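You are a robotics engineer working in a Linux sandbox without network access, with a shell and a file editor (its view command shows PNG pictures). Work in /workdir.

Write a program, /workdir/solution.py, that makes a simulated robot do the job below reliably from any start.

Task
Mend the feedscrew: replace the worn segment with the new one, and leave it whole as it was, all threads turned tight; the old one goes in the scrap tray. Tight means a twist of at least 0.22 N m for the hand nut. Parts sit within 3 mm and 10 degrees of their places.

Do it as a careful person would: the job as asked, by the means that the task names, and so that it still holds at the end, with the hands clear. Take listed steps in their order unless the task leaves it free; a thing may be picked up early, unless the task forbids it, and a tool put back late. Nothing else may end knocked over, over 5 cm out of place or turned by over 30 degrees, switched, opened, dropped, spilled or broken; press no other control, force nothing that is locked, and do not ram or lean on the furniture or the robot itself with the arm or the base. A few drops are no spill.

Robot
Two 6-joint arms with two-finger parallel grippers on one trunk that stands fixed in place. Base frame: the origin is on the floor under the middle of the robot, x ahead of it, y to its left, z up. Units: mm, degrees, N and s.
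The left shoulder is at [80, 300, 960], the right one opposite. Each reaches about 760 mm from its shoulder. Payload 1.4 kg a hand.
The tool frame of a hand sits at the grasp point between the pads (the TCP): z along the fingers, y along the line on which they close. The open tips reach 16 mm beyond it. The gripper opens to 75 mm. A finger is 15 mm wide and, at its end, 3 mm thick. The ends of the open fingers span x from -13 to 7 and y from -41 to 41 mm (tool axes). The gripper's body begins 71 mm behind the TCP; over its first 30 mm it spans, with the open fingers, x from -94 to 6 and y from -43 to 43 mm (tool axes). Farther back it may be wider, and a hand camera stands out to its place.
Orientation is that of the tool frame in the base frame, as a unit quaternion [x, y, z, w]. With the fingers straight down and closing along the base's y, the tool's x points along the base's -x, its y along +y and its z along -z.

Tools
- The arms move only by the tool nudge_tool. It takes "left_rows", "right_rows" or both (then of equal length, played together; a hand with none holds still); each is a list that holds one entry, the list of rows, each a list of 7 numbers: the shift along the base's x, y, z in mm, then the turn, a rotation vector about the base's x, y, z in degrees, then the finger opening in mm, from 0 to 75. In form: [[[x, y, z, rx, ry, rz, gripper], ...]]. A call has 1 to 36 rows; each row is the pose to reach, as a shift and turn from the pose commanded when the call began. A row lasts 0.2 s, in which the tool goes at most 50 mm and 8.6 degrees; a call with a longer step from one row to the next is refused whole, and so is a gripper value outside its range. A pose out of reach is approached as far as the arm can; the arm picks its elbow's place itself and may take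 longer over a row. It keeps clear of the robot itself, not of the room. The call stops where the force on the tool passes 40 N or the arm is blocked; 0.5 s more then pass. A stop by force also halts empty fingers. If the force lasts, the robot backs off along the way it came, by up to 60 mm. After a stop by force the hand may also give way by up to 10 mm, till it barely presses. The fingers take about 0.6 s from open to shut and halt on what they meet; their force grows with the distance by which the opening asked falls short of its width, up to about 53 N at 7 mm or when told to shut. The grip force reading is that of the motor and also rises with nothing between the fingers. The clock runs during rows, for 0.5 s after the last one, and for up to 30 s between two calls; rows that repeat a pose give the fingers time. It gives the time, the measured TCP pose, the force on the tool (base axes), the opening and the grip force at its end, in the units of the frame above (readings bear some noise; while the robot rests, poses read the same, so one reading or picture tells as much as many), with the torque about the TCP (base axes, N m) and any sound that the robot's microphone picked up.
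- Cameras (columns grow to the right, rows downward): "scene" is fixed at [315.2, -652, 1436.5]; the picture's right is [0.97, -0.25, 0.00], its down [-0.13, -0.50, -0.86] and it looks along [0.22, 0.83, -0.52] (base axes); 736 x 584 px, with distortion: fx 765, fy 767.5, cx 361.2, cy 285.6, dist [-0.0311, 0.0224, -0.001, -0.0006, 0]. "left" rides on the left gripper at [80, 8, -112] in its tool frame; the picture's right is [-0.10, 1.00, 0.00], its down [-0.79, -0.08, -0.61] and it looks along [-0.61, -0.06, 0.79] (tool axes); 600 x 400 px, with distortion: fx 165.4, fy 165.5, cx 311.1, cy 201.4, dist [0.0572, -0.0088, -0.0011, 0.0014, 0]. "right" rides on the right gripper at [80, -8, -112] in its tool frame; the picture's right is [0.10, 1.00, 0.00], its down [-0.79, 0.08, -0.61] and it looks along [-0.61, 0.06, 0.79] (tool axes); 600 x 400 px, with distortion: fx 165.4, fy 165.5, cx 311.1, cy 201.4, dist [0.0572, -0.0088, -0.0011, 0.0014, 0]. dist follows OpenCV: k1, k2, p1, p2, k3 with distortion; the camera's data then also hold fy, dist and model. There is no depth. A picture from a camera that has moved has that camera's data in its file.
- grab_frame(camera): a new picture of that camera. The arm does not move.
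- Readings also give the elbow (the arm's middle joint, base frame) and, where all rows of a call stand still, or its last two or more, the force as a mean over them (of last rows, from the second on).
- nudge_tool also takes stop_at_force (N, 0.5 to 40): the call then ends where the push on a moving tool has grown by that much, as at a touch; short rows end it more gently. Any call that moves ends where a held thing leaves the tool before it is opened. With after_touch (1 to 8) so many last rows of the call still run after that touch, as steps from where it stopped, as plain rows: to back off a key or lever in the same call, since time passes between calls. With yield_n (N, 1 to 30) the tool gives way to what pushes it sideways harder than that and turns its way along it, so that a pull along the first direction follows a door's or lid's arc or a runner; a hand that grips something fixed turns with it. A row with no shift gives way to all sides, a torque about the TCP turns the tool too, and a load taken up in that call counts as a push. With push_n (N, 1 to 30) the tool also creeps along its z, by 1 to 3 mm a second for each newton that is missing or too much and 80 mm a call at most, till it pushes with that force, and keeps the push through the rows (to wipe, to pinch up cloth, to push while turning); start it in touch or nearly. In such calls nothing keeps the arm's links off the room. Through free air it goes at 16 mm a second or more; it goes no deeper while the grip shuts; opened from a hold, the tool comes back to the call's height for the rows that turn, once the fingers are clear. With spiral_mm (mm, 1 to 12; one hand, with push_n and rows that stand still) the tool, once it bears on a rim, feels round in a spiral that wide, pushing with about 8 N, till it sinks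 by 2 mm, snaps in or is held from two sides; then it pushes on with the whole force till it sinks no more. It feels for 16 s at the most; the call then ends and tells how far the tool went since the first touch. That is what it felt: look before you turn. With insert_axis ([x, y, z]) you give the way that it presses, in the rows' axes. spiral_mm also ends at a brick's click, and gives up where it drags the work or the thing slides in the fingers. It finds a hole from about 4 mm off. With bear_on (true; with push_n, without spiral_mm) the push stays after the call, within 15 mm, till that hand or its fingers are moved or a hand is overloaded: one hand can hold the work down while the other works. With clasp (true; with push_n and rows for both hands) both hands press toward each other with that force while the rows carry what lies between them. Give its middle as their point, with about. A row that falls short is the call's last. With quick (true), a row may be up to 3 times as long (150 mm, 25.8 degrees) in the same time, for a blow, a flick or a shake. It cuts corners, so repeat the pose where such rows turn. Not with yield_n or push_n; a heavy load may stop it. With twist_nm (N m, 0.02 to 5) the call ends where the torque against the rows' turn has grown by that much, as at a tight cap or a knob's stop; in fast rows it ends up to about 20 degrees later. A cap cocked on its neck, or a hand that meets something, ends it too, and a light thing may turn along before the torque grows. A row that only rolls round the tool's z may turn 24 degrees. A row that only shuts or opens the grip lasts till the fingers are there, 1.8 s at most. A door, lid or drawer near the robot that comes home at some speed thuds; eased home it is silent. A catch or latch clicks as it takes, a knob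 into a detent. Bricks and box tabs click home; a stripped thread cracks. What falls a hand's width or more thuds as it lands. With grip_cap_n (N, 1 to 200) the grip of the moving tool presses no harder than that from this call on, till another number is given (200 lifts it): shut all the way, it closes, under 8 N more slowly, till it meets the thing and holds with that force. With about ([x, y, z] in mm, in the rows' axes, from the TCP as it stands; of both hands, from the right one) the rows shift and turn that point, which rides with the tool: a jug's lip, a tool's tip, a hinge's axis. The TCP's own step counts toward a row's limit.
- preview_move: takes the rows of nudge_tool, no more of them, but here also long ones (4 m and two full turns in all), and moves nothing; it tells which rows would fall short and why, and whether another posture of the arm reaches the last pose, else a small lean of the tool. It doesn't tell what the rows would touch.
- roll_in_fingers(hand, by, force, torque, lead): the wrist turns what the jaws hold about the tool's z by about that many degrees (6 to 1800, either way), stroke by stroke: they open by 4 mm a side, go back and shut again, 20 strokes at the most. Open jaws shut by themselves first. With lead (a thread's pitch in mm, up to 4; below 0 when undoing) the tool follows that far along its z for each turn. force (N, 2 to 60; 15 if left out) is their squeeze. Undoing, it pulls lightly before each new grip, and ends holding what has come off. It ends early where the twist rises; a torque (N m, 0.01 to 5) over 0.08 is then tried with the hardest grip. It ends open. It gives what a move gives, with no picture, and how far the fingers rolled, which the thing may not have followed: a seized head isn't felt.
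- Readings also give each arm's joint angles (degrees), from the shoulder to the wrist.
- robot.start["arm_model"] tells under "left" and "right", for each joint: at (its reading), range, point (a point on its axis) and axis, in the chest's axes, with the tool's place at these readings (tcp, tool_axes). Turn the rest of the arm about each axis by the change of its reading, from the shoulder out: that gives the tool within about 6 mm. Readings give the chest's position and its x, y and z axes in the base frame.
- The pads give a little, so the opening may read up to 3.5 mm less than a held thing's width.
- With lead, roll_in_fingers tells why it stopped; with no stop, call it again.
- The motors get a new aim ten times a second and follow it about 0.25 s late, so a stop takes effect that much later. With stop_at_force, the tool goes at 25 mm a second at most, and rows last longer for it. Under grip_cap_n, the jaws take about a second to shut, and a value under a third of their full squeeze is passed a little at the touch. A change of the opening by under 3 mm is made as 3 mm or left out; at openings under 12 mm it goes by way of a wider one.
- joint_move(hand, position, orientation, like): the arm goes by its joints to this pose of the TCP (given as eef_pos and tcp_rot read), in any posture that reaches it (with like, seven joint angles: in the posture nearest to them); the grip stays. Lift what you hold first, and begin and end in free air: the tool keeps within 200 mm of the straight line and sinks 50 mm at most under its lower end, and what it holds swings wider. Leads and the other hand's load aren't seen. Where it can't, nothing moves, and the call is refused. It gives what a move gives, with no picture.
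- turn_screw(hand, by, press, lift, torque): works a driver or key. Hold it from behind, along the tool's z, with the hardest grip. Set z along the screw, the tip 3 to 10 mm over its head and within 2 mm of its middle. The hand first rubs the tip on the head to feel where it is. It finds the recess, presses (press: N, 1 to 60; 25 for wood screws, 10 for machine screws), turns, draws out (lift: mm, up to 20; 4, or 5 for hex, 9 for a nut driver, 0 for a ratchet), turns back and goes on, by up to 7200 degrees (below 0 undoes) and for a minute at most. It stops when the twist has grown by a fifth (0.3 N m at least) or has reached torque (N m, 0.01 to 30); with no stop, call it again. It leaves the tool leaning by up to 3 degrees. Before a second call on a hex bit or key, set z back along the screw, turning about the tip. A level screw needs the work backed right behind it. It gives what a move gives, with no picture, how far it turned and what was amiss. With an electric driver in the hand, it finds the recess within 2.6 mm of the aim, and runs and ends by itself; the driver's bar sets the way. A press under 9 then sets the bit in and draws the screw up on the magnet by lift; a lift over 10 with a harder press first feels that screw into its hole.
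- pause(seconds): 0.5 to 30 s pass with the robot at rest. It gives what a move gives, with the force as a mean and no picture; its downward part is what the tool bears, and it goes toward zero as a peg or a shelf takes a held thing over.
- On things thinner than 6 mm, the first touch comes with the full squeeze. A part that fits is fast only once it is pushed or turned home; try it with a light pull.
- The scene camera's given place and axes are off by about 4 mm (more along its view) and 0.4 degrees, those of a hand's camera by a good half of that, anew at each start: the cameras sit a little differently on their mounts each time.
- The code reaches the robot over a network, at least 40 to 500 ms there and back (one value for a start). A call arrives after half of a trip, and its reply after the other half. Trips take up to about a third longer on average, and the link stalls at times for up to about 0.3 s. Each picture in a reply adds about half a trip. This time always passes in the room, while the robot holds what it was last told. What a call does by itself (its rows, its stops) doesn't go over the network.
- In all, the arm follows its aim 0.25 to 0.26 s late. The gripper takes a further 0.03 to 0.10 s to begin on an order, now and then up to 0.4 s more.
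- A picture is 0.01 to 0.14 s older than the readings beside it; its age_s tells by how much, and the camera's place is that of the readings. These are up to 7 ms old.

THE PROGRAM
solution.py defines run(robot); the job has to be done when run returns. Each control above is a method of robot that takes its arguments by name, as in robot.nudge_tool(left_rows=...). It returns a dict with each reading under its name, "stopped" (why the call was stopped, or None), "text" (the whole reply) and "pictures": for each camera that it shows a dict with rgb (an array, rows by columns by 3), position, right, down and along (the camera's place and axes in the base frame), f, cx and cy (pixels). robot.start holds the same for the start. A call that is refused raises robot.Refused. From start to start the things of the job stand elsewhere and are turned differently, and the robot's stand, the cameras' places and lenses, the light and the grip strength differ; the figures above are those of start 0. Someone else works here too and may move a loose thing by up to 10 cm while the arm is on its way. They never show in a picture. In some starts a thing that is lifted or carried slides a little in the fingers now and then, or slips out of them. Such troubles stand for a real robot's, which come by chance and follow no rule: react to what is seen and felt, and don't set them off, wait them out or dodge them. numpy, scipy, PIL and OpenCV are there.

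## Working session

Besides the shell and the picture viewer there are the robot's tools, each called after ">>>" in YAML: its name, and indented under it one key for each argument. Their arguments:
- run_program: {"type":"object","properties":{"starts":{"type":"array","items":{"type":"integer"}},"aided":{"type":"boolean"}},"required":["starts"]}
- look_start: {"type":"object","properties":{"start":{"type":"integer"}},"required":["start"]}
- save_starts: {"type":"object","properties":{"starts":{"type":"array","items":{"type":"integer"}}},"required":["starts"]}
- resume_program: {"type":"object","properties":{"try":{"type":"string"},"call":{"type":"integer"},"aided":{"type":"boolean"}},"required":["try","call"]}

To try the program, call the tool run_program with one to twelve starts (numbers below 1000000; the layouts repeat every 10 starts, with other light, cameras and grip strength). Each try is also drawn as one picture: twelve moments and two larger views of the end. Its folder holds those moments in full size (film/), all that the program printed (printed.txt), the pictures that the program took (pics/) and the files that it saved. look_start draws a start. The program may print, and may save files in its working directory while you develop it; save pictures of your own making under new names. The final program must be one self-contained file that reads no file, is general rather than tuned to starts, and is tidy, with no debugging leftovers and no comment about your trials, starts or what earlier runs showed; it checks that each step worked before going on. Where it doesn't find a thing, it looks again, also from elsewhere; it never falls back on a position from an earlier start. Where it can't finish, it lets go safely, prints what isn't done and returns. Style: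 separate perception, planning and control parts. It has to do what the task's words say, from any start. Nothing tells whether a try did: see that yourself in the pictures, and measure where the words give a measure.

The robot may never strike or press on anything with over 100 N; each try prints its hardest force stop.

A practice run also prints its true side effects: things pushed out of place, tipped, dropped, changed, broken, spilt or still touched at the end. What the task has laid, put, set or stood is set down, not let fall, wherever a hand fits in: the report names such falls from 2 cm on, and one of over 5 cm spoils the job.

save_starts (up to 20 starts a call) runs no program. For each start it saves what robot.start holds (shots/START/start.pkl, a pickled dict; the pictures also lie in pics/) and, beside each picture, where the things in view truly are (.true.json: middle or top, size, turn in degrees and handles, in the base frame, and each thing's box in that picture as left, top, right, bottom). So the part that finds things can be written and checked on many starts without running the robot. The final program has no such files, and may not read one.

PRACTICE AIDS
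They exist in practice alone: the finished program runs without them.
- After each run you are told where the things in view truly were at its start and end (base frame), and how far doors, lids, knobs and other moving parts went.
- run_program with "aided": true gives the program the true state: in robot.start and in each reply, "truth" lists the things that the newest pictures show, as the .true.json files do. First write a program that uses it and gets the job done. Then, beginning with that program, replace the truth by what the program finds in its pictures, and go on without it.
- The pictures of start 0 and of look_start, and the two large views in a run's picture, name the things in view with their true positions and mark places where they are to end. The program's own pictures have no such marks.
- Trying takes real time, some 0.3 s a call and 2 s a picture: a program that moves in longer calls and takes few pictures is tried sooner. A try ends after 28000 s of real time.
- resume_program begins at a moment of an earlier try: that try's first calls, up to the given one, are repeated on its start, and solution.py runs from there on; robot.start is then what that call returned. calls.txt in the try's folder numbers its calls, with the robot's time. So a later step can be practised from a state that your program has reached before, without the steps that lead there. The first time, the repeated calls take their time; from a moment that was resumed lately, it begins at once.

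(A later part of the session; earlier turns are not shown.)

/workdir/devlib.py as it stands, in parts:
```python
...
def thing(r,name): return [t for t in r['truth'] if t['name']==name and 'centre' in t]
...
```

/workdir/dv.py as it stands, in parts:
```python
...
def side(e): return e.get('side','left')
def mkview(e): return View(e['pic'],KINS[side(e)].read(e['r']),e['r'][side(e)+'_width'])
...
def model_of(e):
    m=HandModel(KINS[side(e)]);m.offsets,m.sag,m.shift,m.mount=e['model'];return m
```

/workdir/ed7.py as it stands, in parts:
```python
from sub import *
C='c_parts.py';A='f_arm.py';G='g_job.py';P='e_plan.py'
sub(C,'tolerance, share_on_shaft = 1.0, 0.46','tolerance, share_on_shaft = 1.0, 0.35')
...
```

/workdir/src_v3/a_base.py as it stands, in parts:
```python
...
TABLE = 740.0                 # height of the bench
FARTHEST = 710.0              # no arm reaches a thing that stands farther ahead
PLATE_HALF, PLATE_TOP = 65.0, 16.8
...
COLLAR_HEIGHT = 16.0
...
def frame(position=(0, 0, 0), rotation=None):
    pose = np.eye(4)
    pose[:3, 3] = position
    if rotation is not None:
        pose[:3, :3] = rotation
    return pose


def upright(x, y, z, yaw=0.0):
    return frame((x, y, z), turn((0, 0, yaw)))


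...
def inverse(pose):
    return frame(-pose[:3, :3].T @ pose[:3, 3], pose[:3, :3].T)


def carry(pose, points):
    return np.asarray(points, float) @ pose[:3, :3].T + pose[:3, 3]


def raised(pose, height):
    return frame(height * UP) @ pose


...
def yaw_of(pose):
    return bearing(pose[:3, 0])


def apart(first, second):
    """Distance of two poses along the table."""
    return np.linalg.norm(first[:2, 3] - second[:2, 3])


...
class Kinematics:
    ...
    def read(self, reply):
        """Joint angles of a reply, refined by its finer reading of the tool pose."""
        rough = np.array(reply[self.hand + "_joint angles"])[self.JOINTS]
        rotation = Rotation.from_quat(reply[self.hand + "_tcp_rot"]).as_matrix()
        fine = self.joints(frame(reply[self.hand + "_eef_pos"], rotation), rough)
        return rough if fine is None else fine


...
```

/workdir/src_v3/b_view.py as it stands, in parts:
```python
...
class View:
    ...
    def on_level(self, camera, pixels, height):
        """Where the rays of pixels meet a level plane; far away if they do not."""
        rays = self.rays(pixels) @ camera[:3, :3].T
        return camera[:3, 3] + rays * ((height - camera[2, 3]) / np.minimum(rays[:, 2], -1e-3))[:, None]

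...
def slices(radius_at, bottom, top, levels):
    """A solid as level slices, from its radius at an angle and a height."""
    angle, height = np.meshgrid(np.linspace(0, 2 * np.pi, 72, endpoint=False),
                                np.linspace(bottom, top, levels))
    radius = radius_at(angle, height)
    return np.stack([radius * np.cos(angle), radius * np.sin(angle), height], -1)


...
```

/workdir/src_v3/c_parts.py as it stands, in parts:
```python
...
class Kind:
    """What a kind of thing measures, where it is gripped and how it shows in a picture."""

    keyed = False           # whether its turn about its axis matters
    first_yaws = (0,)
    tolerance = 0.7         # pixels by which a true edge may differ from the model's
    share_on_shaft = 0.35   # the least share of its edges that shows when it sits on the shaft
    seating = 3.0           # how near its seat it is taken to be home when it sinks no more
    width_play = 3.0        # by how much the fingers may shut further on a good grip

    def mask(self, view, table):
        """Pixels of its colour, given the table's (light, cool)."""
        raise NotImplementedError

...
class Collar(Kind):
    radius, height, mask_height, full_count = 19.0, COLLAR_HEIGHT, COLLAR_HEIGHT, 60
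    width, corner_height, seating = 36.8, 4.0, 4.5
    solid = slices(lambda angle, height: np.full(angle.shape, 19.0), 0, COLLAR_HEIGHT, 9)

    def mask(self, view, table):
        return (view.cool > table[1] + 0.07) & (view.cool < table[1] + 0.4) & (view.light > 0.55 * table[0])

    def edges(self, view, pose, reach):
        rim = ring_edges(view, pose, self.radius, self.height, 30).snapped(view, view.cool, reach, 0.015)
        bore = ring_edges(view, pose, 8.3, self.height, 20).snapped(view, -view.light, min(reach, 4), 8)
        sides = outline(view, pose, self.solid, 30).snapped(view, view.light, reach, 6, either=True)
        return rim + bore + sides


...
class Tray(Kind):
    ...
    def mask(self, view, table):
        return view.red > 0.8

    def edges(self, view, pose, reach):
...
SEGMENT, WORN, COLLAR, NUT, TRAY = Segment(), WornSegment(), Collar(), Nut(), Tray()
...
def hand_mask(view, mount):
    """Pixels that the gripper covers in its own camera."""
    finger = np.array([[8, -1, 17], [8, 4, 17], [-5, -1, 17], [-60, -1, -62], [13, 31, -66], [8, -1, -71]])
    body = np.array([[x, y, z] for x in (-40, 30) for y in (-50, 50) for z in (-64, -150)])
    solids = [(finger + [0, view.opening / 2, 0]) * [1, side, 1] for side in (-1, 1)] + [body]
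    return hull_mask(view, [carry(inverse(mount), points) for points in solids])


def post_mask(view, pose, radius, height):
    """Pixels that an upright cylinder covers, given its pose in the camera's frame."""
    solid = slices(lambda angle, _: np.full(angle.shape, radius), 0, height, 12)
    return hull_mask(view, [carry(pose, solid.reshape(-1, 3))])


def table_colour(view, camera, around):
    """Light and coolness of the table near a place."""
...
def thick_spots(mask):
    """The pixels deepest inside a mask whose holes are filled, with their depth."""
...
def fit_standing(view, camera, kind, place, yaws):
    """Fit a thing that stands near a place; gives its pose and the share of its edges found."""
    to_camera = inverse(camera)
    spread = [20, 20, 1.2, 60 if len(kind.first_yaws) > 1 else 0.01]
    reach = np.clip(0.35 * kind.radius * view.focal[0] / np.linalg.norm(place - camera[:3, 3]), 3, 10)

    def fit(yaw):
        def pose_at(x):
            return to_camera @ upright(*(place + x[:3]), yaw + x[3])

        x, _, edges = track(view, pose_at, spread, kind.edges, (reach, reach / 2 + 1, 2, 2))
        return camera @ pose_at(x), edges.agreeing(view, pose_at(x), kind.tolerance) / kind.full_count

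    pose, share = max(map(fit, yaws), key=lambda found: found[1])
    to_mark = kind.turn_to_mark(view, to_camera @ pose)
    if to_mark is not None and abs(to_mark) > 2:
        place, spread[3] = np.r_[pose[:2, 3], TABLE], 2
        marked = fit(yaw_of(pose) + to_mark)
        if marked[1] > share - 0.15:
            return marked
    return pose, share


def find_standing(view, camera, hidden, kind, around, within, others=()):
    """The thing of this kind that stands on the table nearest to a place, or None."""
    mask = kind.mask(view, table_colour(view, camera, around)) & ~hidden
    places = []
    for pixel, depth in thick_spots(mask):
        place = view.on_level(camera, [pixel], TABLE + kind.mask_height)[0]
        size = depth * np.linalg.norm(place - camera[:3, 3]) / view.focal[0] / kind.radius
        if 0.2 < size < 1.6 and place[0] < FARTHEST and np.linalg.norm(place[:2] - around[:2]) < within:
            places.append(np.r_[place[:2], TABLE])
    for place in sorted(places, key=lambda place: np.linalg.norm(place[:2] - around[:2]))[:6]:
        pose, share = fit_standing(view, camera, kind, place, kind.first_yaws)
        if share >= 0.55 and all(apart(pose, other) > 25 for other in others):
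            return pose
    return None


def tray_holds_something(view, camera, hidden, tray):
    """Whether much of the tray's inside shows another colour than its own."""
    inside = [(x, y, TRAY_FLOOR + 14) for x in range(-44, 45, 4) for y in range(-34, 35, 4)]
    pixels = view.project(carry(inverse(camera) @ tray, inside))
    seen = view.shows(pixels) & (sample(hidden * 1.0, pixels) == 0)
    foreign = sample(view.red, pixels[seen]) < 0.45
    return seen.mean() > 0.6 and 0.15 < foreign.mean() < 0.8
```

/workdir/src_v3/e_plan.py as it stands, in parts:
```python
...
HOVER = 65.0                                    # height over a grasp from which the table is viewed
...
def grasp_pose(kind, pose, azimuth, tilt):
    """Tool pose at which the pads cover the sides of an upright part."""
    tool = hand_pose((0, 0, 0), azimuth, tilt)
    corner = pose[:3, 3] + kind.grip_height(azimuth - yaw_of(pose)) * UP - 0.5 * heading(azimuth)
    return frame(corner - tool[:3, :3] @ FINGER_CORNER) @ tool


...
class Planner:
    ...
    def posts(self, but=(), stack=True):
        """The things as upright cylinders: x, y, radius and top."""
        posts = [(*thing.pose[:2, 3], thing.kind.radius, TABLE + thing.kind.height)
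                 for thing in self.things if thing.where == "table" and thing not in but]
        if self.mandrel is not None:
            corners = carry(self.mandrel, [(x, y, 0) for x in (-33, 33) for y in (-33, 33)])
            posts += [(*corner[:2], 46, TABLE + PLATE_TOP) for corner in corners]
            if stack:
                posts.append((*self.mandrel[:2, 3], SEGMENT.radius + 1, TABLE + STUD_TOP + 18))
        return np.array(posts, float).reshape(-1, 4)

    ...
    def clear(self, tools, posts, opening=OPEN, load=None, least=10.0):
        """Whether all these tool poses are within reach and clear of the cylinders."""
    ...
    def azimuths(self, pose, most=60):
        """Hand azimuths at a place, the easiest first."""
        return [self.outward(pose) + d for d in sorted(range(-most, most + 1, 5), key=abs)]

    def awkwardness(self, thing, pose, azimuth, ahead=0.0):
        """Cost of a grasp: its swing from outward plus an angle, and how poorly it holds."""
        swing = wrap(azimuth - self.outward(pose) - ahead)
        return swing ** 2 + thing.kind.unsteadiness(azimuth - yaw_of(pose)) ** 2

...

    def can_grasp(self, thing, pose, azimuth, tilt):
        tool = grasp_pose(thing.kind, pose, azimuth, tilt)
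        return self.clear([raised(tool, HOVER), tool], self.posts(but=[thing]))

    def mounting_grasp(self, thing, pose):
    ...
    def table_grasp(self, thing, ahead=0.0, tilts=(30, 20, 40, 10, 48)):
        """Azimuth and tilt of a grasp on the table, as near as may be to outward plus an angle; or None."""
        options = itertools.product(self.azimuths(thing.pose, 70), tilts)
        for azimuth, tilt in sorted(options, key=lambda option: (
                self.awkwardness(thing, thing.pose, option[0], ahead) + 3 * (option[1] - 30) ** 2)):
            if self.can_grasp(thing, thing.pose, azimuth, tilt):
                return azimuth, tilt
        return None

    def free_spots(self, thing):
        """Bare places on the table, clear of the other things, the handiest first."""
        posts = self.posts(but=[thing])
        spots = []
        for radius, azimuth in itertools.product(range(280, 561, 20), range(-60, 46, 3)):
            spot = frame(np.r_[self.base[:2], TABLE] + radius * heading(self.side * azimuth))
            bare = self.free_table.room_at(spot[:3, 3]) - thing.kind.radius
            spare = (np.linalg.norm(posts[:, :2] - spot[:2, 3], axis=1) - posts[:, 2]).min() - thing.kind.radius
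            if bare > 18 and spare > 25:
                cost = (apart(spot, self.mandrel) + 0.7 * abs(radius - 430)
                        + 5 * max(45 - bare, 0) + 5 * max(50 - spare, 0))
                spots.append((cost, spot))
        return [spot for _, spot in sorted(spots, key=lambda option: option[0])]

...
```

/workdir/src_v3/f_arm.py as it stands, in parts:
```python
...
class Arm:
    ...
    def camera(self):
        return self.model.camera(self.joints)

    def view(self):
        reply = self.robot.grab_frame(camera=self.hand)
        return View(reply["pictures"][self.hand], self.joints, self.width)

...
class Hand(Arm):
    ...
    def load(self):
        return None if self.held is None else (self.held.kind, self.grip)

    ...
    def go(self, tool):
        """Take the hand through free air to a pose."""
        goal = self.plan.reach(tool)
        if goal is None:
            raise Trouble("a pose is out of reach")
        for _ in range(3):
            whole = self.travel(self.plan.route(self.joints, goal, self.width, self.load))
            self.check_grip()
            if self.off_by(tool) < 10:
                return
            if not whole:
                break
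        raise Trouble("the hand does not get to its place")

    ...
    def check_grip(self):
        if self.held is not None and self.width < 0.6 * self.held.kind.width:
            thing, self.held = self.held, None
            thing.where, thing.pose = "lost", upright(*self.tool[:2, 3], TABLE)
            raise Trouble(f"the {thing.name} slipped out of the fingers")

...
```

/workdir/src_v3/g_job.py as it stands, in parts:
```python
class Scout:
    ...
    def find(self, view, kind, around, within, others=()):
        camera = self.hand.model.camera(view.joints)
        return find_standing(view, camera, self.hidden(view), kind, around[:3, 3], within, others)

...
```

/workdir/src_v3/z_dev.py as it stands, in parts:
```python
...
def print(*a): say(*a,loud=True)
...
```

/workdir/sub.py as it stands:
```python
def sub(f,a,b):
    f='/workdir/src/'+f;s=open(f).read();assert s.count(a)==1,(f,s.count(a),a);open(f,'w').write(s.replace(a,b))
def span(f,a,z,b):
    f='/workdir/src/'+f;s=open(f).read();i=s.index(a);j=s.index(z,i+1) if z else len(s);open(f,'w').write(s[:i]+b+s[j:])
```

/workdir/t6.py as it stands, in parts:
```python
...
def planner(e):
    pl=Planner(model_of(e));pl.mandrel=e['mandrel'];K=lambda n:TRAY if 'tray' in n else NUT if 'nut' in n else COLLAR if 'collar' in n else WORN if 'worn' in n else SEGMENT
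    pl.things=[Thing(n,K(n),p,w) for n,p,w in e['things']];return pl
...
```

```bash
cd /workdir && sed -n 283,322p src/e_plan.py && cat src/b_view.py && cat sub.py
```

```text
                    best = min(best or (left, pose), (left, pose), key=lambda option: option[0])
                    break
        if best is None:
            raise Trouble(f"no free place on the table to turn the {thing.name}")
        return best[1]

    def into_tray(self, grip, tray):
        """Tool pose at which a part held so stands in the tray; None if that is out of reach."""
        toward = unit(np.r_[self.base[:2] - tray.pose[:2, 3], 0])
        for nearer, azimuth in itertools.product((0, 8), self.azimuths(tray.pose, 40)):
            spot = np.r_[tray.pose[:2, 3], TABLE + TRAY_FLOOR] + nearer * toward
            tool = upright(*spot, azimuth - azimuth_of(inverse(grip))) @ inverse(grip)
            if self.clear([raised(tool, HOVER), tool], self.posts(but=[tray])):
                return tool
        return None

    def scrapping_grasp(self, thing, tray):
        """Azimuth and tilt of a grasp on the table that also puts the part in the tray; or None."""
        for tilt in (35, 42, 48, 25, 15):
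            grasp = self.table_grasp(thing, tilts=[tilt])
            if grasp is not None and self.into_tray(grip_of(thing.kind, thing.pose, *grasp), tray) is not None:
                return grasp
        return None

    def tray_view(self, tool, load):
        """Tool pose from which the tray shows under a held part, given the pose in the tray."""
        for back in (40, 60, 20, 0):
            view = frame(110 * UP - back * heading(azimuth_of(tool))) @ tool
            if self.clear([view], self.posts(), load=load):
                return view
        return raised(tool, HOVER)

    def calibration_views(self):
        """Tool poses round the mandrel, farther back where it is hard to reach."""
        for swing, tilt, back, height in CALIBRATION_VIEWS:
            azimuth = self.outward(self.mandrel) + swing
            tools = [stand_off(self.mandrel, azimuth, tilt, back + more, height) for more in (0, 50, 100)]
            yield from itertools.islice((t for t in tools if self.clear([t], self.posts(), least=20)), 1)

    def viewpoints(self, place):


# ======================================================================================
# Perception: pictures, shapes and edge fitting
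# ======================================================================================

class View:
    """A picture of the hand camera, with the readings at which it was taken."""

    def __init__(self, picture, joints, opening):
        self.joints, self.opening = joints, opening
        self.focal = np.array([picture["f"], picture.get("fy", picture["f"])], float)
        self.centre = np.array([picture["cx"], picture["cy"]], float)
        self.distortion = np.array(picture.get("dist", [0] * 5), float)
        red, green, blue = cv2.split(cv2.GaussianBlur(picture["rgb"].astype(np.float32), (0, 0), 0.7))
        self.size = np.array(red.shape[::-1])
        self.light = (red + green + blue) / 3
        self.blue = blue - (red + green) / 2
        self.orange = red - (green + blue) / 2
        self.cool = np.log((blue + 8) / ((red + green) / 2 + 8))
        self.grey = self.cool - 0.25 * np.log(self.light + 8)
        self.red = np.log((red + 8) / ((green + blue) / 2 + 8))

    @staticmethod
    def blend(views):
        """One view in which only what rides with the camera stays dark."""
        blended = copy.copy(views[0])
        blended.light = np.percentile([view.light for view in views], 65, axis=0)
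        return blended

    def project(self, points):
        """Pixels of points in the camera's frame."""
        depth = np.maximum(points[..., 2], 1.0)
        x, y = np.clip(points[..., 0] / depth, -2, 2), np.clip(points[..., 1] / depth, -2, 2)
        k1, k2, p1, p2, k3 = self.distortion
        r2 = x * x + y * y
        near = np.minimum(r2, 5.0)
        gain = 1 + near * (k1 + near * (k2 + near * k3))
        flat = np.stack([x * gain + 2 * p1 * x * y + p2 * (r2 + 2 * x * x),
                         y * gain + p1 * (r2 + 2 * y * y) + 2 * p2 * x * y], -1)
        return flat * self.focal + self.centre

    def rays(self, pixels):
        """Directions of pixels in the camera's frame, of unit depth."""
        flat = ((np.asarray(pixels, float) - self.centre) / self.focal).reshape(-1, 1, 2)
        flat = cv2.undistortPointsIter(flat, np.eye(3), self.distortion, None, None, (3, 40, 1e-8))
        return np.c_[flat.reshape(-1, 2), np.ones(len(flat))]

    def on_level(self, camera, pixels, height):
        """Where the rays of pixels meet a level plane; far away if they do not."""
        rays = self.rays(pixels) @ camera[:3, :3].T
        return camera[:3, 3] + rays * ((height - camera[2, 3]) / np.minimum(rays[:, 2], -1e-3))[:, None]

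    def shows(self, pixels, border=3):
        return ((pixels >= border) & (pixels < self.size - border - 1)).all(-1)


def sample(image, pixels):
    return map_coordinates(image, [pixels[..., 1], pixels[..., 0]], order=1, mode="nearest")


def blobs(mask):
    """Middle and area of each connected part of a mask."""
    _, _, stats, middles = cv2.connectedComponentsWithStats(mask.astype(np.uint8))
    return list(zip(middles[1:], stats[1:, cv2.CC_STAT_AREA]))


@dataclass
class Edges:
    """Points of a model, the pixels at which their edges were seen, and the normals there."""

    points: np.ndarray
    pixels: np.ndarray
    normals: np.ndarray

    def __add__(self, other):
        return Edges(*(np.vstack(pair) for pair in zip(vars(self).values(), vars(other).values())))

    def __len__(self):
        return len(self.points)

    def only(self, keep):
        return Edges(self.points[keep], self.pixels[keep], self.normals[keep])

    def misfit(self, view, pose):
        """Distances in pixels, with the model at a pose in the camera's frame."""
        return ((view.project(carry(pose, self.points)) - self.pixels) * self.normals).sum(1)

    def agreeing(self, view, pose, within=0.7):
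        return int((np.abs(self.misfit(view, pose)) < within).sum())

    def snapped(self, view, image, reach, least, most=np.inf, either=False):
        """Move each pixel along its normal to the steepest fall of the image."""
        kept = self.only(view.shows(self.pixels))
        steps = np.arange(-reach - 3, reach + 3.01, 0.5)
        line = kept.pixels[:, None] + steps[:, None] * kept.normals[:, None]
        side = (kept.normals[:, ::-1] * [-1, 1])[:, None]
        profile = sum(sample(image, line + k * side) for k in (-1, 0, 1)) / 3
        fall = -2 * gaussian_filter1d(profile, 1.6, axis=1, order=1)
        fall = np.abs(fall) if either else fall
        best = fall[:, 6:-6].argmax(1) + 6
        before, peak, after = (fall[np.arange(len(best)), best + k] for k in (-1, 0, 1))
        fraction = 0.5 * (before - after) / np.minimum(before - 2 * peak + after, -1e-9)
        offset = steps[best] + 0.5 * np.clip(fraction, -1, 1)
        found = Edges(kept.points, kept.pixels + offset[:, None] * kept.normals, kept.normals)
        return found.only((peak >= np.maximum(before, after)) & (peak > least) & (peak < most))


def line_edges(view, pose, points, along, outward):
    """Expected edges of model lines, given their direction and their outer side."""
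    pixels = view.project(carry(pose, points))
    normals = unit(view.project(carry(pose, points + along)) - pixels)[:, ::-1] * [-1, 1]
    outer = view.project(carry(pose, points + outward)) - pixels
    return Edges(points, pixels, normals * np.sign((outer * normals).sum(1))[:, None])


def ring_edges(view, pose, radius, height, count):
    """Expected edges of a level circle round the model's axis."""
    outward = np.array([heading(a) for a in np.arange(count) * 360.0 / count])
    return line_edges(view, pose, radius * outward + height * UP, 0.1 * np.cross(UP, outward), outward)


def slices(radius_at, bottom, top, levels):
    """A solid as level slices, from its radius at an angle and a height."""
    angle, height = np.meshgrid(np.linspace(0, 2 * np.pi, 72, endpoint=False),
                                np.linspace(bottom, top, levels))
    radius = radius_at(angle, height)
    return np.stack([radius * np.cos(angle), radius * np.sin(angle), height], -1)


def outline(view, pose, solid, count):
    """Expected edges along the silhouette of a sliced solid."""
    zoom = 8
    in_camera = carry(pose, solid)
    pixels = view.project(in_camera)
    corner = pixels.min((0, 1)) - 2
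    zoom = min(zoom, 900 / np.ptp(pixels, axis=(0, 1)).max())
    drawn = np.round((pixels - corner) * zoom).astype(np.int32)
    canvas = np.zeros(drawn.max((0, 1))[::-1] + 4, np.uint8)
    for lower, upper in zip(drawn, drawn[1:]):
        cv2.fillConvexPoly(canvas, cv2.convexHull(np.vstack([lower, upper])), 1)
    contour = max(cv2.findContours(canvas, cv2.RETR_EXTERNAL, cv2.CHAIN_APPROX_NONE)[0], key=len)[:, 0]
    smooth = gaussian_filter1d(contour.astype(float), 3, axis=0, mode="wrap") / zoom + corner
    along = gaussian_filter1d(contour.astype(float), 8, axis=0, order=1, mode="wrap")
    picked = np.linspace(0, len(contour), count, endpoint=False).astype(int)
    edge, normals = smooth[picked], unit(along[picked])[:, ::-1] * [-1, 1]
    nearest = np.linalg.norm(pixels.reshape(-1, 2) - edge[:, None], axis=2).argmin(1)
    depth = in_camera.reshape(-1, 3)[nearest, 2]
    return Edges(carry(inverse(pose), view.rays(edge) * depth[:, None]), edge, normals)


def track(view, pose_at, spread, find_edges, reaches, guess=None, noise=0.5):
    """Fit a model to its edges, searched ever closer; gives parameters, information and edges."""
    x = np.zeros(len(spread)) if guess is None else guess
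    for reach in reaches:
        edges = find_edges(view, pose_at(x), reach)
        x, information = solve(lambda x: edges.misfit(view, pose_at(x)), spread, x,
                               noise * max(1, reach / 3), max(0.4, reach / 4), steps=3)
    return x, information, edges
def sub(f,a,b):
    f='/workdir/src/'+f;s=open(f).read();assert s.count(a)==1,(f,s.count(a),a);open(f,'w').write(s.replace(a,b))
def span(f,a,z,b):
    f='/workdir/src/'+f;s=open(f).read();i=s.index(a);j=s.index(z,i+1) if z else len(s);open(f,'w').write(s[:i]+b+s[j:])
```

```bash
cd /workdir && cat src/z_dev.py && cat dv.py | head -60
```

```text
# ---------------- DEV HARNESS ----------------
import pickle, base64, traceback, time as _time, builtins
np.set_printoptions(linewidth=200,suppress=True,precision=1)
LOG=[];STATES={};TRUTH={};JOB=[None];PX=[None];LINES=[];WATCH={}
def say(*a,loud=False):
    s=' '.join(map(str,(f'{PX[0].n}@{PX[0].t:.0f}',*a)));LINES.append(s)
    if loud or LOUD: builtins.print(s[:170])
def print(*a): say(*a,loud=True)
class Proxy:
    def __init__(s,robot): s.r=robot;s.start=robot.start;s.Refused=robot.Refused;s.n=0;s.t=0;s.note(robot.start)
    def note(s,r):
        s.t=r.get('time_s',s.t)
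        if r.get('truth'): TRUTH['now']=[t for t in r['truth'] if 'centre' in t]
    def __getattr__(s,name):
        def call(**kw):
            r=getattr(s.r,name)(**kw);s.n+=1;s.note(r)
            e=dict(kind='move',n=s.n,name=name,kw=kw,r={k:v for k,v in r.items() if k!='pictures'},truth=r.get('truth'),tag=TRUTH.get('step'))
            j=JOB[0]
            if name=='grab_frame':
                p=dict(r['pictures'][kw['camera']]);p['rgb']=cv2.imencode('.png',p['rgb'])[1];e.update(kind='pic',cam=kw['camera'],pic=p)
            if j is not None:
                h=j.hand;m=h.model;e.update(side=h.hand,model=(m.offsets,m.sag,m.shift,m.mount),held=h.held and h.held.name,grip=h.grip,mandrel=j.plan.mandrel,things=[(t.name,t.pose,t.where) for t in j.plan.things])
            LOG.append(e)
            extra=[l[:130] for l in r['text'].split('\n') if l and (not l.startswith(('left_','right_','time','chest','stopped: None','truth','stops so far','left joints allow','right joints allow')))]
            if name!='grab_frame' and (r['stopped'] or extra): say('  !',r['stopped'] and r['stopped'][:80],[x for x in extra if not x.startswith('stopped')],loud='twist_nm' not in kw)
            return r
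        return call
def true_of(name,near):
    name='segment' if 'segment' in name and 'worn' not in name else name
    c=[t for t in TRUTH.get('now',[]) if t['name']==name]
    return min(c,key=lambda t:np.linalg.norm(np.array(t['centre'])-near)) if c else None
def versus(name,pose,height):
    c=carry(pose,[0,0,height/2]);t=true_of(name,c)
    return '' if t is None else f"err {c-t['centre']} yaw {wrap(yaw_of(pose)+90-t['yaw']):.0f} tilt {t['tilt']}"
def hook(cls,name,after):
    f=getattr(cls,name)
    def g(self,*a,**k):
        r=f(self,*a,**k);after(self,r,*a);return r
    setattr(cls,name,g)
_cal=calibrate
def calibrate(*a):
    r=_cal(*a);WATCH['mis']=r[1];return r
hook(Scout,'calibrate',lambda j,r:say('calib',j.hand.hand,WATCH['mis'],versus('mandrel',j.plan.mandrel,172),j.hand.model.offsets,loud=j.hand.hand=='right'))
hook(Job,'survey',lambda j,r:say('survey','new',j.new.where,versus('segment',j.new.pose,28),'tray',j.tray.where,versus('scrap tray',j.tray.pose,28)))
hook(Hand,'slide',lambda h,r,g:say(' slide to',round(g),r,'got',round(h.held_height,1),'w',h.width))
hook(Scout,'look_at_mandrel',lambda j,r,*a:say(' mandrel',versus('mandrel',j.plan.mandrel,172)))
hook(Scout,'look_on_shaft',lambda j,r,t:say(' on shaft',t.name,r and round(r-t.seat,1)))
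hook(Scout,'look_for',lambda j,r,t,*a:say(' look',t.name,r,t.pose[:2,3],versus(t.name,t.pose,t.kind.height),loud=not r))
hook(Scout,'notice_newcomer',lambda j,r,p:r and say(' newcomer',loud=True))
hook(Hand,'shut_on',lambda h,r,t:say(' shut',t.name,r,'w',h.width,f'az {azimuth_of(h.tool)-h.plan.outward(h.tool):.0f} u {SEGMENT.low_crest(azimuth_of(h.tool)-yaw_of(t.pose)):.1f}',loud=not r))
hook(Hand,'let_go',lambda h,r,w:say(' let go',w,h.tool[:3,3]))
hook(Job,'put_on',lambda j,r,*a:say(' put on',[(t['name'][:3],int(t['centre'][2]),int(t['yaw'])) for t in TRUTH.get('now',[]) if np.linalg.norm(t['centre'][:2]-j.plan.mandrel[:2,3])<20]))
def _sw(j,r,*a):
    WATCH['sw']=WATCH.get('sw',[])[-1:]+[(round(float(r),1),j.hand.twist)]
hook(NutTurner,'swing',_sw)
hook(NutTurner,'pull_up',lambda j,r:say(' pull up',r,WATCH['sw'][0],round(j.nut.level,1),loud=True))
def snapshot(job,k):
    d=dict(hands=[dict(hand={k:v for k,v in vars(h).items() if k not in('kinematics','model','robot','reply','plan','held')},
           model={k:v for k,v in vars(h.model).items() if k!='kinematics'},kin=vars(h.kinematics)) for h in(job.hand,job.idle)],table=np.packbits(job.plan.free_table.bare),mandrel=job.plan.mandrel,
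           things=[(t.name,type(t.kind).__name__,t.pose,t.where,t.seat,t.level) for t in job.plan.things],k=k)
    STATES[PX[0].n]=pickle.dumps(d)
def restore(job,b):
    d=pickle.loads(b)
    for h,s in zip((job.hand,job.idle),d['hands']):
        vars(h).update(s['hand']);vars(h.model).update(s['model']);vars(h.kinematics).update(s['kin']);h.take(h.robot.start)
    job.plan.mandrel=d['mandrel']
    ft=job.plan.free_table;ft.bare=np.unpackbits(d['table'])[:ft.bare.size].reshape(ft.SHAPE)>0;ft.room=ft.CELL*cv2.distanceTransform(ft.bare.astype(np.uint8),cv2.DIST_L2,5)
    K={type(k).__name__:k for k in(SEGMENT,WORN,COLLAR,NUT,TRAY)};T=job.plan.things=[Thing(n,K[k],*rest) for n,k,*rest in d['things']]
    job.nut,*job.above,job.worn,job.new,job.tray=T;job.hand.held=next((t for t in T if t.where=='hand'),None);return d['k']
def experiment(job): return False
#EXPERIMENT
def run(robot):
    PX[0]=robot=Proxy(robot);job=JOB[0]=Job(robot);t0=_time.process_time()
    try:
        first=0
        if RESUME: robot.n=RESUME[0];first=restore(job,base64.b64decode(RESUME[1]))
        else: job.persist(job.survey)
        if experiment(job): return
        for k,(name,*step) in enumerate(job.steps()):
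            if k<first: continue
            if k>=STOP: return
            snapshot(job,k);TRUTH['step']=name;say(f'== {k}',name);job.persist(*step)
        job.withdraw();print('DONE')
    except Trouble: print('GAVE UP at',TRUTH.get('step'))
    except Exception: builtins.print(traceback.format_exc(limit=-2)[-500:])
    finally:
        pickle.dump(LOG,open('log.pkl','wb'));pickle.dump(STATES,open('states.pkl','wb'));say('end cpu',round(_time.process_time()-t0));open('trace.txt','w').write('\n'.join(LINES)+'\n')
import pickle,glob,sys,time
exec(''.join(open(f).read() for f in sorted(glob.glob('/workdir/src/[a-y]_*.py'))))
from cam import pics,zoom,grid
np.set_printoptions(linewidth=220,suppress=True,precision=1)
START=pickle.load(open('/workdir/shots/4/start.pkl','rb'));KINS={h:Kinematics(START,h) for h in('left','right')};KIN=KINS['left']
def side(e): return e.get('side','left')
def mkview(e): return View(e['pic'],KINS[side(e)].read(e['r']),e['r'][side(e)+'_width'])
def truth(e,name): return [t for t in e['truth'] if t['name']==name and 'centre' in t]
def dots(im,uv,box,s,col,flip=True):
    for u in uv:
        x=((u-box[:2])*s+(s-1)/2)
        if flip: x=np.array(im.shape[1::-1])-1-x
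        cv2.circle(im,tuple(np.int32(x*16)),20,col,-1,cv2.LINE_AA,4)
    return im
def show(p,v,pose,edges,box,s=3,gamma=.8):
    box=np.array(box,int);im=zoom(p,box,s,flip=True,gamma=gamma)
    dots(im,v.project(carry(pose,edges.points)),box,s,(0,255,0));bad=np.abs(edges.misfit(v,pose))>.7
    return dots(im,edges.pixels[bad],box,s,(0,0,255))
def model_of(e):
    m=HandModel(KINS[side(e)]);m.offsets,m.sag,m.shift,m.mount=e['model'];return m
```

```bash
cd /workdir && cat > ed8.py <<'EOF'
from sub import *
# 1. the collar keeps its turn
sub('c_parts.py','''    first_yaws = (0,)
''','''    first_yaws = ()         # the turns from which a fit begins; none if its turn does not show
''')
sub('c_parts.py','''    width, corner_height, seating = 36.8, 4.0, 4.5
    solid = slices(lambda angle, height: np.full(angle.shape, 19.0), 0, COLLAR_HEIGHT, 9)
''','''    width, corner_height, seating = 36.8, 4.0, 4.5
    solid = slices(lambda angle, height: np.full(angle.shape, 19.0), 0, COLLAR_HEIGHT, 9)
    keyed = True
''')
sub('c_parts.py','60 if len(kind.first_yaws) > 1 else 0.01]','60 if kind.first_yaws else 0.01]')
span('c_parts.py','def find_standing(','def tray_holds_something','''def find_standing(view, camera, hidden, kind, expected, within, others=()):
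    """The thing of this kind that stands on the table nearest to its expected pose, or None."""
    mask = kind.mask(view, table_colour(view, camera, expected[:3, 3])) & ~hidden
    places = []
    for pixel, depth in thick_spots(mask):
        place = view.on_level(camera, [pixel], TABLE + kind.mask_height)[0]
        size = depth * np.linalg.norm(place - camera[:3, 3]) / view.focal[0] / kind.radius
        if 0.2 < size < 1.6 and place[0] < FARTHEST and apart(frame(place), expected) < within:
            places.append(np.r_[place[:2], TABLE])
    for place in sorted(places, key=lambda place: apart(frame(place), expected))[:6]:
        pose, share = fit_standing(view, camera, kind, place, kind.first_yaws or [yaw_of(expected)])
        if share >= 0.55 and all(apart(pose, other) > 25 for other in others):
            return pose
    return None


''')
sub('g_job.py','kind, around[:3, 3], within, others)','kind, around, within, others)')
sub('f_arm.py','''upright(*self.tool[:2, 3], TABLE)
''','''upright(*self.tool[:2, 3], TABLE, yaw_of(self.tool @ self.grip))
''')
# 2. the tray's mask covers what lies in it
sub('c_parts.py','''        return view.red > 0.8
''','''        """The hulls of the red patches, so that it includes what lies in the tray."""
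        mask = cv2.morphologyEx((view.red > 0.8).astype(np.uint8), cv2.MORPH_OPEN, np.ones((2, 2), np.uint8))
        for contour in cv2.findContours(mask, cv2.RETR_EXTERNAL, cv2.CHAIN_APPROX_SIMPLE)[0]:
            cv2.fillConvexPoly(mask, cv2.convexHull(contour), 1)
        return mask > 0
''')
# 3. a part that rolls far on the stud is taken off again
sub('f_arm.py','''            self.check_grip()
            gain = sense''','''            self.check_grip()
            if sense < 0 and not on_flat and self.width < kind.width - 4:
                break
            gain = sense''')
# 4. finer plate, tighter grasps where nothing else goes
sub('e_plan.py','''            corners = carry(self.mandrel, [(x, y, 0) for x in (-33, 33) for y in (-33, 33)])
            posts += [(*corner[:2], 46, TABLE + PLATE_TOP) for corner in corners]
''','''            tiles = [(x, y, 0) for x, y in itertools.product(PLATE_HALF * np.array([-3, -1, 1, 3]) / 4, repeat=2)]
            posts += [(x, y, 0.36 * PLATE_HALF, TABLE + PLATE_TOP) for x, y, _ in carry(self.mandrel, tiles)]
''')
sub('e_plan.py','''    def can_grasp(self, thing, pose, azimuth, tilt):
        tool = grasp_pose(thing.kind, pose, azimuth, tilt)
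        return self.clear([raised(tool, HOVER), tool], self.posts(but=[thing]))
''','''    def can_grasp(self, thing, pose, azimuth, tilt, least=10.0):
        tool = grasp_pose(thing.kind, pose, azimuth, tilt)
        return self.clear([raised(tool, HOVER), tool], self.posts(but=[thing]), least=least)
''')
span('e_plan.py','''        options = itertools.product(self.azimuths(thing.pose, 70), tilts)''','''        return None''','''        options = sorted(itertools.product(self.azimuths(thing.pose, 80), tilts), key=lambda option: (
            self.awkwardness(thing, thing.pose, option[0], ahead) + 3 * (option[1] - 30) ** 2))
        for least, (azimuth, tilt) in itertools.product((10.0, 2.0), options):
            if self.can_grasp(thing, thing.pose, azimuth, tilt, least):
                return azimuth, tilt
''')
sub('e_plan.py','5 * max(50 - spare, 0)','5 * max(62 - spare, 0)')
EOF
python ed8.py && python build.py && python undefined.py; cat t6.py; cat t13.py | head -30; grep -n "find_standing" *.py | cut -c1-150
```

```text
undefined set()
unused {'_', '__getattr__', '__add__', 'run', '__len__'}
unknown attrs set()
from dv import *
def planner(e):
    pl=Planner(model_of(e));pl.mandrel=e['mandrel'];K=lambda n:TRAY if 'tray' in n else NUT if 'nut' in n else COLLAR if 'collar' in n else WORN if 'worn' in n else SEGMENT
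    pl.things=[Thing(n,K(n),p,w) for n,p,w in e['things']];return pl
if __name__=='__main__':
  for run,n in (('028_start35',232),('028_start38',232)):
    e=pickle.load(open(f'runs/{run}/log.pkl','rb'))[n-1];pl=planner(e);tray=pl.things[-1];worn=pl.things[-3]
    print(run,[(t.name,t.pose[:2,3]) for t in pl.things if t.where=='table'],e['model'][0])
    for tilt in (20,25,30,35,40,48):
      o=[]
      for az in (-20,0,20):
        a=pl.outward(tray.pose)+az;T=grasp_pose(COLLAR,upright(*tray.pose[:2,3],744),a,tilt);q=pl.model.joints(T,[40,50,70,20,90,0]);q2=pl.model.joints(raised(T,65),[40,50,70,20,90,0])
        o.append(None if q is None else f"{q[2]:.0f},{q[3]:.0f} up {None if q2 is None else q2[2:4].round()} gap {pl.gap(pl.balls(q,75),pl.posts(but=[tray])):.0f}")
      print(tilt,o)
from t6 import *
ims=[]
for run in sys.argv[1:]:
    S=pickle.load(open(f'runs/{run}/states.pkl','rb'));d=[pickle.loads(b) for b in S.values() if pickle.loads(b)['k']<=7][-1]
    bare=np.unpackbits(d['table'])[:150*270].reshape(150,270)
    im=cv2.resize(np.dstack([bare*160]*3).astype(np.uint8),None,fx=2,fy=2,interpolation=0)
    px=lambda p:tuple(int(v) for v in((p[:2]-FreeTable.CORNER)/2)[::-1])
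    for n,k,p,w,*_ in d['things']:
        if w!='stack':cv2.circle(im,px(p[:3,3]),38 if 'tray' in n else 13,(0,0,255),1)
    cv2.circle(im,px(d['mandrel'][:3,3]),14,(0,255,0),1)
    for y in(300,-300):cv2.circle(im,px(np.array([60,y])),280,(255,120,0),1)
    ims.append(np.ascontiguousarray(im[::-1,::-1]))
cv2.imwrite('v/a.png',grid(ims,2))
ed2.py:92:span('c_parts.py','def find_standing','    places = []','''def find_standing(view, camera, hidden, kind, around, within, others=()):
ed3.py:14:        return find_standing(view, camera, self.hidden(view), kind, around[:3, 3], within, others)
ed3.py:85:sub(G,'''            pose = find_standing(view, hand.camera, hand.model.mount, kind, place[:3, 3], kind.radius + 70, known)
ed8.py:13:span('c_parts.py','def find_standing(','def tray_holds_something','''def find_standing(view, camera, hidden, kind, expected, within, others=
solution.py:622:def find_standing(view, camera, hidden, kind, expected, within, others=()):
solution.py:1537:        return find_standing(view, camera, self.hidden(view), kind, around, within, others)
```

```bash
cd /workdir && cat > t18.py <<'EOF'
from t6 import *
class OldTray(Tray):
    def mask(self,view,table): return view.red>0.8
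OLD=OldTray()
for s in range(40,50):
    L=pickle.load(open(f'runs/030_start{s}/log.pkl','rb'));res={'old':[],'new':[]}
    P=[e for e in L if e['kind']=='pic' and e.get('mandrel') is not None]
    T=[t for e in L if e.get('truth') for t in e['truth'] if t['name']=='scrap tray' and 'centre' in t][-1];c=np.array(T['centre'])
    last=model_of([e for e in L if side(e)=='left' and 'model' in e][-1])
    for e in P[:10]+[e for e in P if e['tag'] in('take off the worn segment','put the worn segment in the scrap tray')]:
        m=last if side(e)=='left' else model_of(e);v=mkview(e);cam=m.camera(v.joints)
        hid=hand_mask(v,m.mount)|post_mask(v,inverse(cam)@P[-1]['mandrel'],30,184)
        for k,K in(('old',OLD),('new',TRAY)):
            p=find_standing(v,cam,hid,K,upright(c[0]+20,c[1]-20,740),400)
            res[k].append('-' if p is None else str(int(np.linalg.norm(p[:2,3]-c[:2]))))
    print(s,' '.join(res['old']),'|',' '.join(res['new']))
EOF
python t18.py
```

```text
Traceback (most recent call last):
  File "/workdir/t18.py", line 11, in <module>
    m=last if side(e)=='left' else model_of(e);v=mkview(e);cam=m.camera(v.joints)
                                                 ~~~~~~^^^
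  File "/workdir/dv.py", line 7, in mkview
    def mkview(e): return View(e['pic'],KINS[side(e)].read(e['r']),e['r'][side(e)+'_width'])
                                        ~~~~~~~~~~~~~~~~~~^^^^^^^^
  File "<string>", line 186, in read
KeyError: 'left_joint angles'
```

```bash
cd /workdir && cat > t19.py <<'EOF'
from t6 import *
for s in (40,43,45):
    L=pickle.load(open(f'runs/030_start{s}/log.pkl','rb'))
    e=[e for e in L if e.get('tag')=='put on the new segment'][0];pl=planner(e);new=pl.things[-2];M=pl.mandrel[:2,3]
    others=[t for t in pl.things if t.where=='table' and t is not new]
    print(s,M,[(t.name[:3],t.pose[:2,3].round()) for t in pl.things if t.where=='table'])
    for x in range(660,219,-30):
        row=''
        for y in range(540,-141,-30):
            new.pose=upright(x,y,740,0);loc=carry(inverse(pl.mandrel),[x,y,740])
            if np.hypot(*np.maximum(np.abs(loc[:2])-65,0))<27: row+='#';continue
            if any(apart(t.pose,new.pose)<27+t.kind.radius for t in others): row+='o';continue
            row+='.' if pl.table_grasp(new) else 'X'
        print(x,row)
EOF
timeout 550 python t19.py
```

```text
40 [530.1 226.2] [('han', array([421., 337.])), ('end', array([617., 360.])), ('seg', array([444., 470.])), ('seg', array([572.,  72.])), ('new', array([513., 378.])), ('scr', array([606., -68.]))]
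660 ......o..........Xooooo
630 .....ooo.X##X....oooooo
600 .....ooo.####..oooooooo
570 ........######ooooooooo
540 .......########oooooooo
510 .......########....ooo.
480 .ooo....######.........
450 .oooo.oo.####..........
420 .ooo..ooo.##...........
390 ......oo...............
360 .......................
330 .......................
300 .......................
270 .......................
240 .......................
43 [477.   55.8] [('han', array([472., 212.])), ('end', array([568., 191.])), ('seg', array([520., 300.])), ('seg', array([378., 250.])), ('new', array([330., 149.])), ('scr', array([ 536., -132.]))]
660 ...................XXXX
630 ...................XXoo
600 ...........oo.......ooo
570 ........o..ooo..###.ooo
540 .......ooo.oo######oooo
510 .......ooo.o.#######ooo
480 .......oooooo#######ooo
450 ..........ooo.######.oo
420 .........oo...######...
390 ........oooo..####.....
360 ........oooo...........
330 .........oo............
300 .......................
270 .......................
240 .......................
45 [493.8  38.9] [('han', array([493., 208.])), ('end', array([583., 160.])), ('seg', array([483., 299.])), ('seg', array([393., 110.])), ('wor', array([410., -93.])), ('new', array([375., 232.])), ('scr', array([ 561., -202.]))]
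660 ..................XXXXX
630 ...................XXXX
600 ............ooo.#XX..Xo
570 ............ooo####X.Xo
540 .............o.#####..o
510 .......oooooo.#######.o
480 .......oooooo########..
450 .......ooo.o..######ooo
420 .............oo####.ooo
390 .............oooo##.ooo
360 .............ooo.....o.
330 .......................
300 .......................
270 .......................
240 .......................
```

```bash
cd /workdir && python - <<'EOF'
s=open('t18.py').read()
s=s.replace("    P=[e for","""    for a,b in zip(L,L[1:]):
        if b['kind']=='pic': b['r']={**a['r'],**b['r']}
    P=[e for""")
s=s.replace("    for e in P[:10]","    P=[e for e in P if 'left_width' in e['r']]\n    for e in P[:10]")
open('t18.py','w').write(s)
EOF
timeout 550 python t18.py
```

```text
Traceback (most recent call last):
  File "/workdir/t18.py", line 14, in <module>
    m=last if side(e)=='left' else model_of(e);v=mkview(e);cam=m.camera(v.joints)
                                                 ~~~~~~^^^
  File "/workdir/dv.py", line 7, in mkview
    def mkview(e): return View(e['pic'],KINS[side(e)].read(e['r']),e['r'][side(e)+'_width'])
                          ~~~~^^^^^^^^^^^^^^^^^^^^^^^^^^^^^^^^^^^^^^^^^^^^^^^^^^^^^^^^^^^^^^
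  File "<string>", line 236, in __init__
ValueError: not enough values to unpack (expected 3, got 1)
```

```bash
cd /workdir && sed -i "s/        if b\['kind'\]=='pic': b\['r'\]={\*\*a\['r'\],\*\*b\['r'\]}/        if b['kind']=='pic': b['r']={**a['r'],**b['r']};b['pic']['rgb']=cv2.imdecode(b['pic']['rgb'],1)/" t18.py && timeout 550 python t18.py
```

```text
40 8 8 4 26 17 7 14 - - 7 10 2 1 | 8 8 4 26 17 7 15 - - 7 9 2 2
41 - 9 8 - 23 11 - 5 5 9 8 3 7 | - 10 8 - 23 11 - 6 5 8 7 3 7
42 7 7 8 - 14 9 6 2 9 9 12 7 - | 7 7 8 - 14 9 6 2 9 9 12 7 8
43 3 6 1 - - 4 10 5 3 3 9 1 2 | 3 6 1 - - 4 - 5 3 3 9 1 2
44 4 8 5 - 7 5 - 4 4 5 5 2 - | 4 8 5 - 7 5 11 4 4 5 6 2 5
45 2 10 7 - - 8 - 10 6 9 14 - 13 5 - 7 5 - 4 - - 3 1 - | 2 10 7 - - 8 - 10 6 9 14 - 13 5 - 7 5 - 4 - - 4 1 0
46 4 4 3 6 10 6 9 2 1 5 4 2 - | 4 4 4 6 10 6 9 2 1 5 4 2 0
47 7 7 9 - 14 11 - 3 5 11 13 3 4 | 7 7 9 - 14 10 - 4 - 11 12 3 4
48 5 9 8 - - 11 - 11 7 11 13 22 12 9 - 10 7 - 4 - - 6 2 - | 5 9 8 - - 11 - 11 7 11 13 23 12 9 - 10 7 - 4 - - 6 2 0
49 5 5 4 - 9 7 9 19 - 5 9 1 - | 5 5 4 - 10 8 9 - - 5 9 1 3
```

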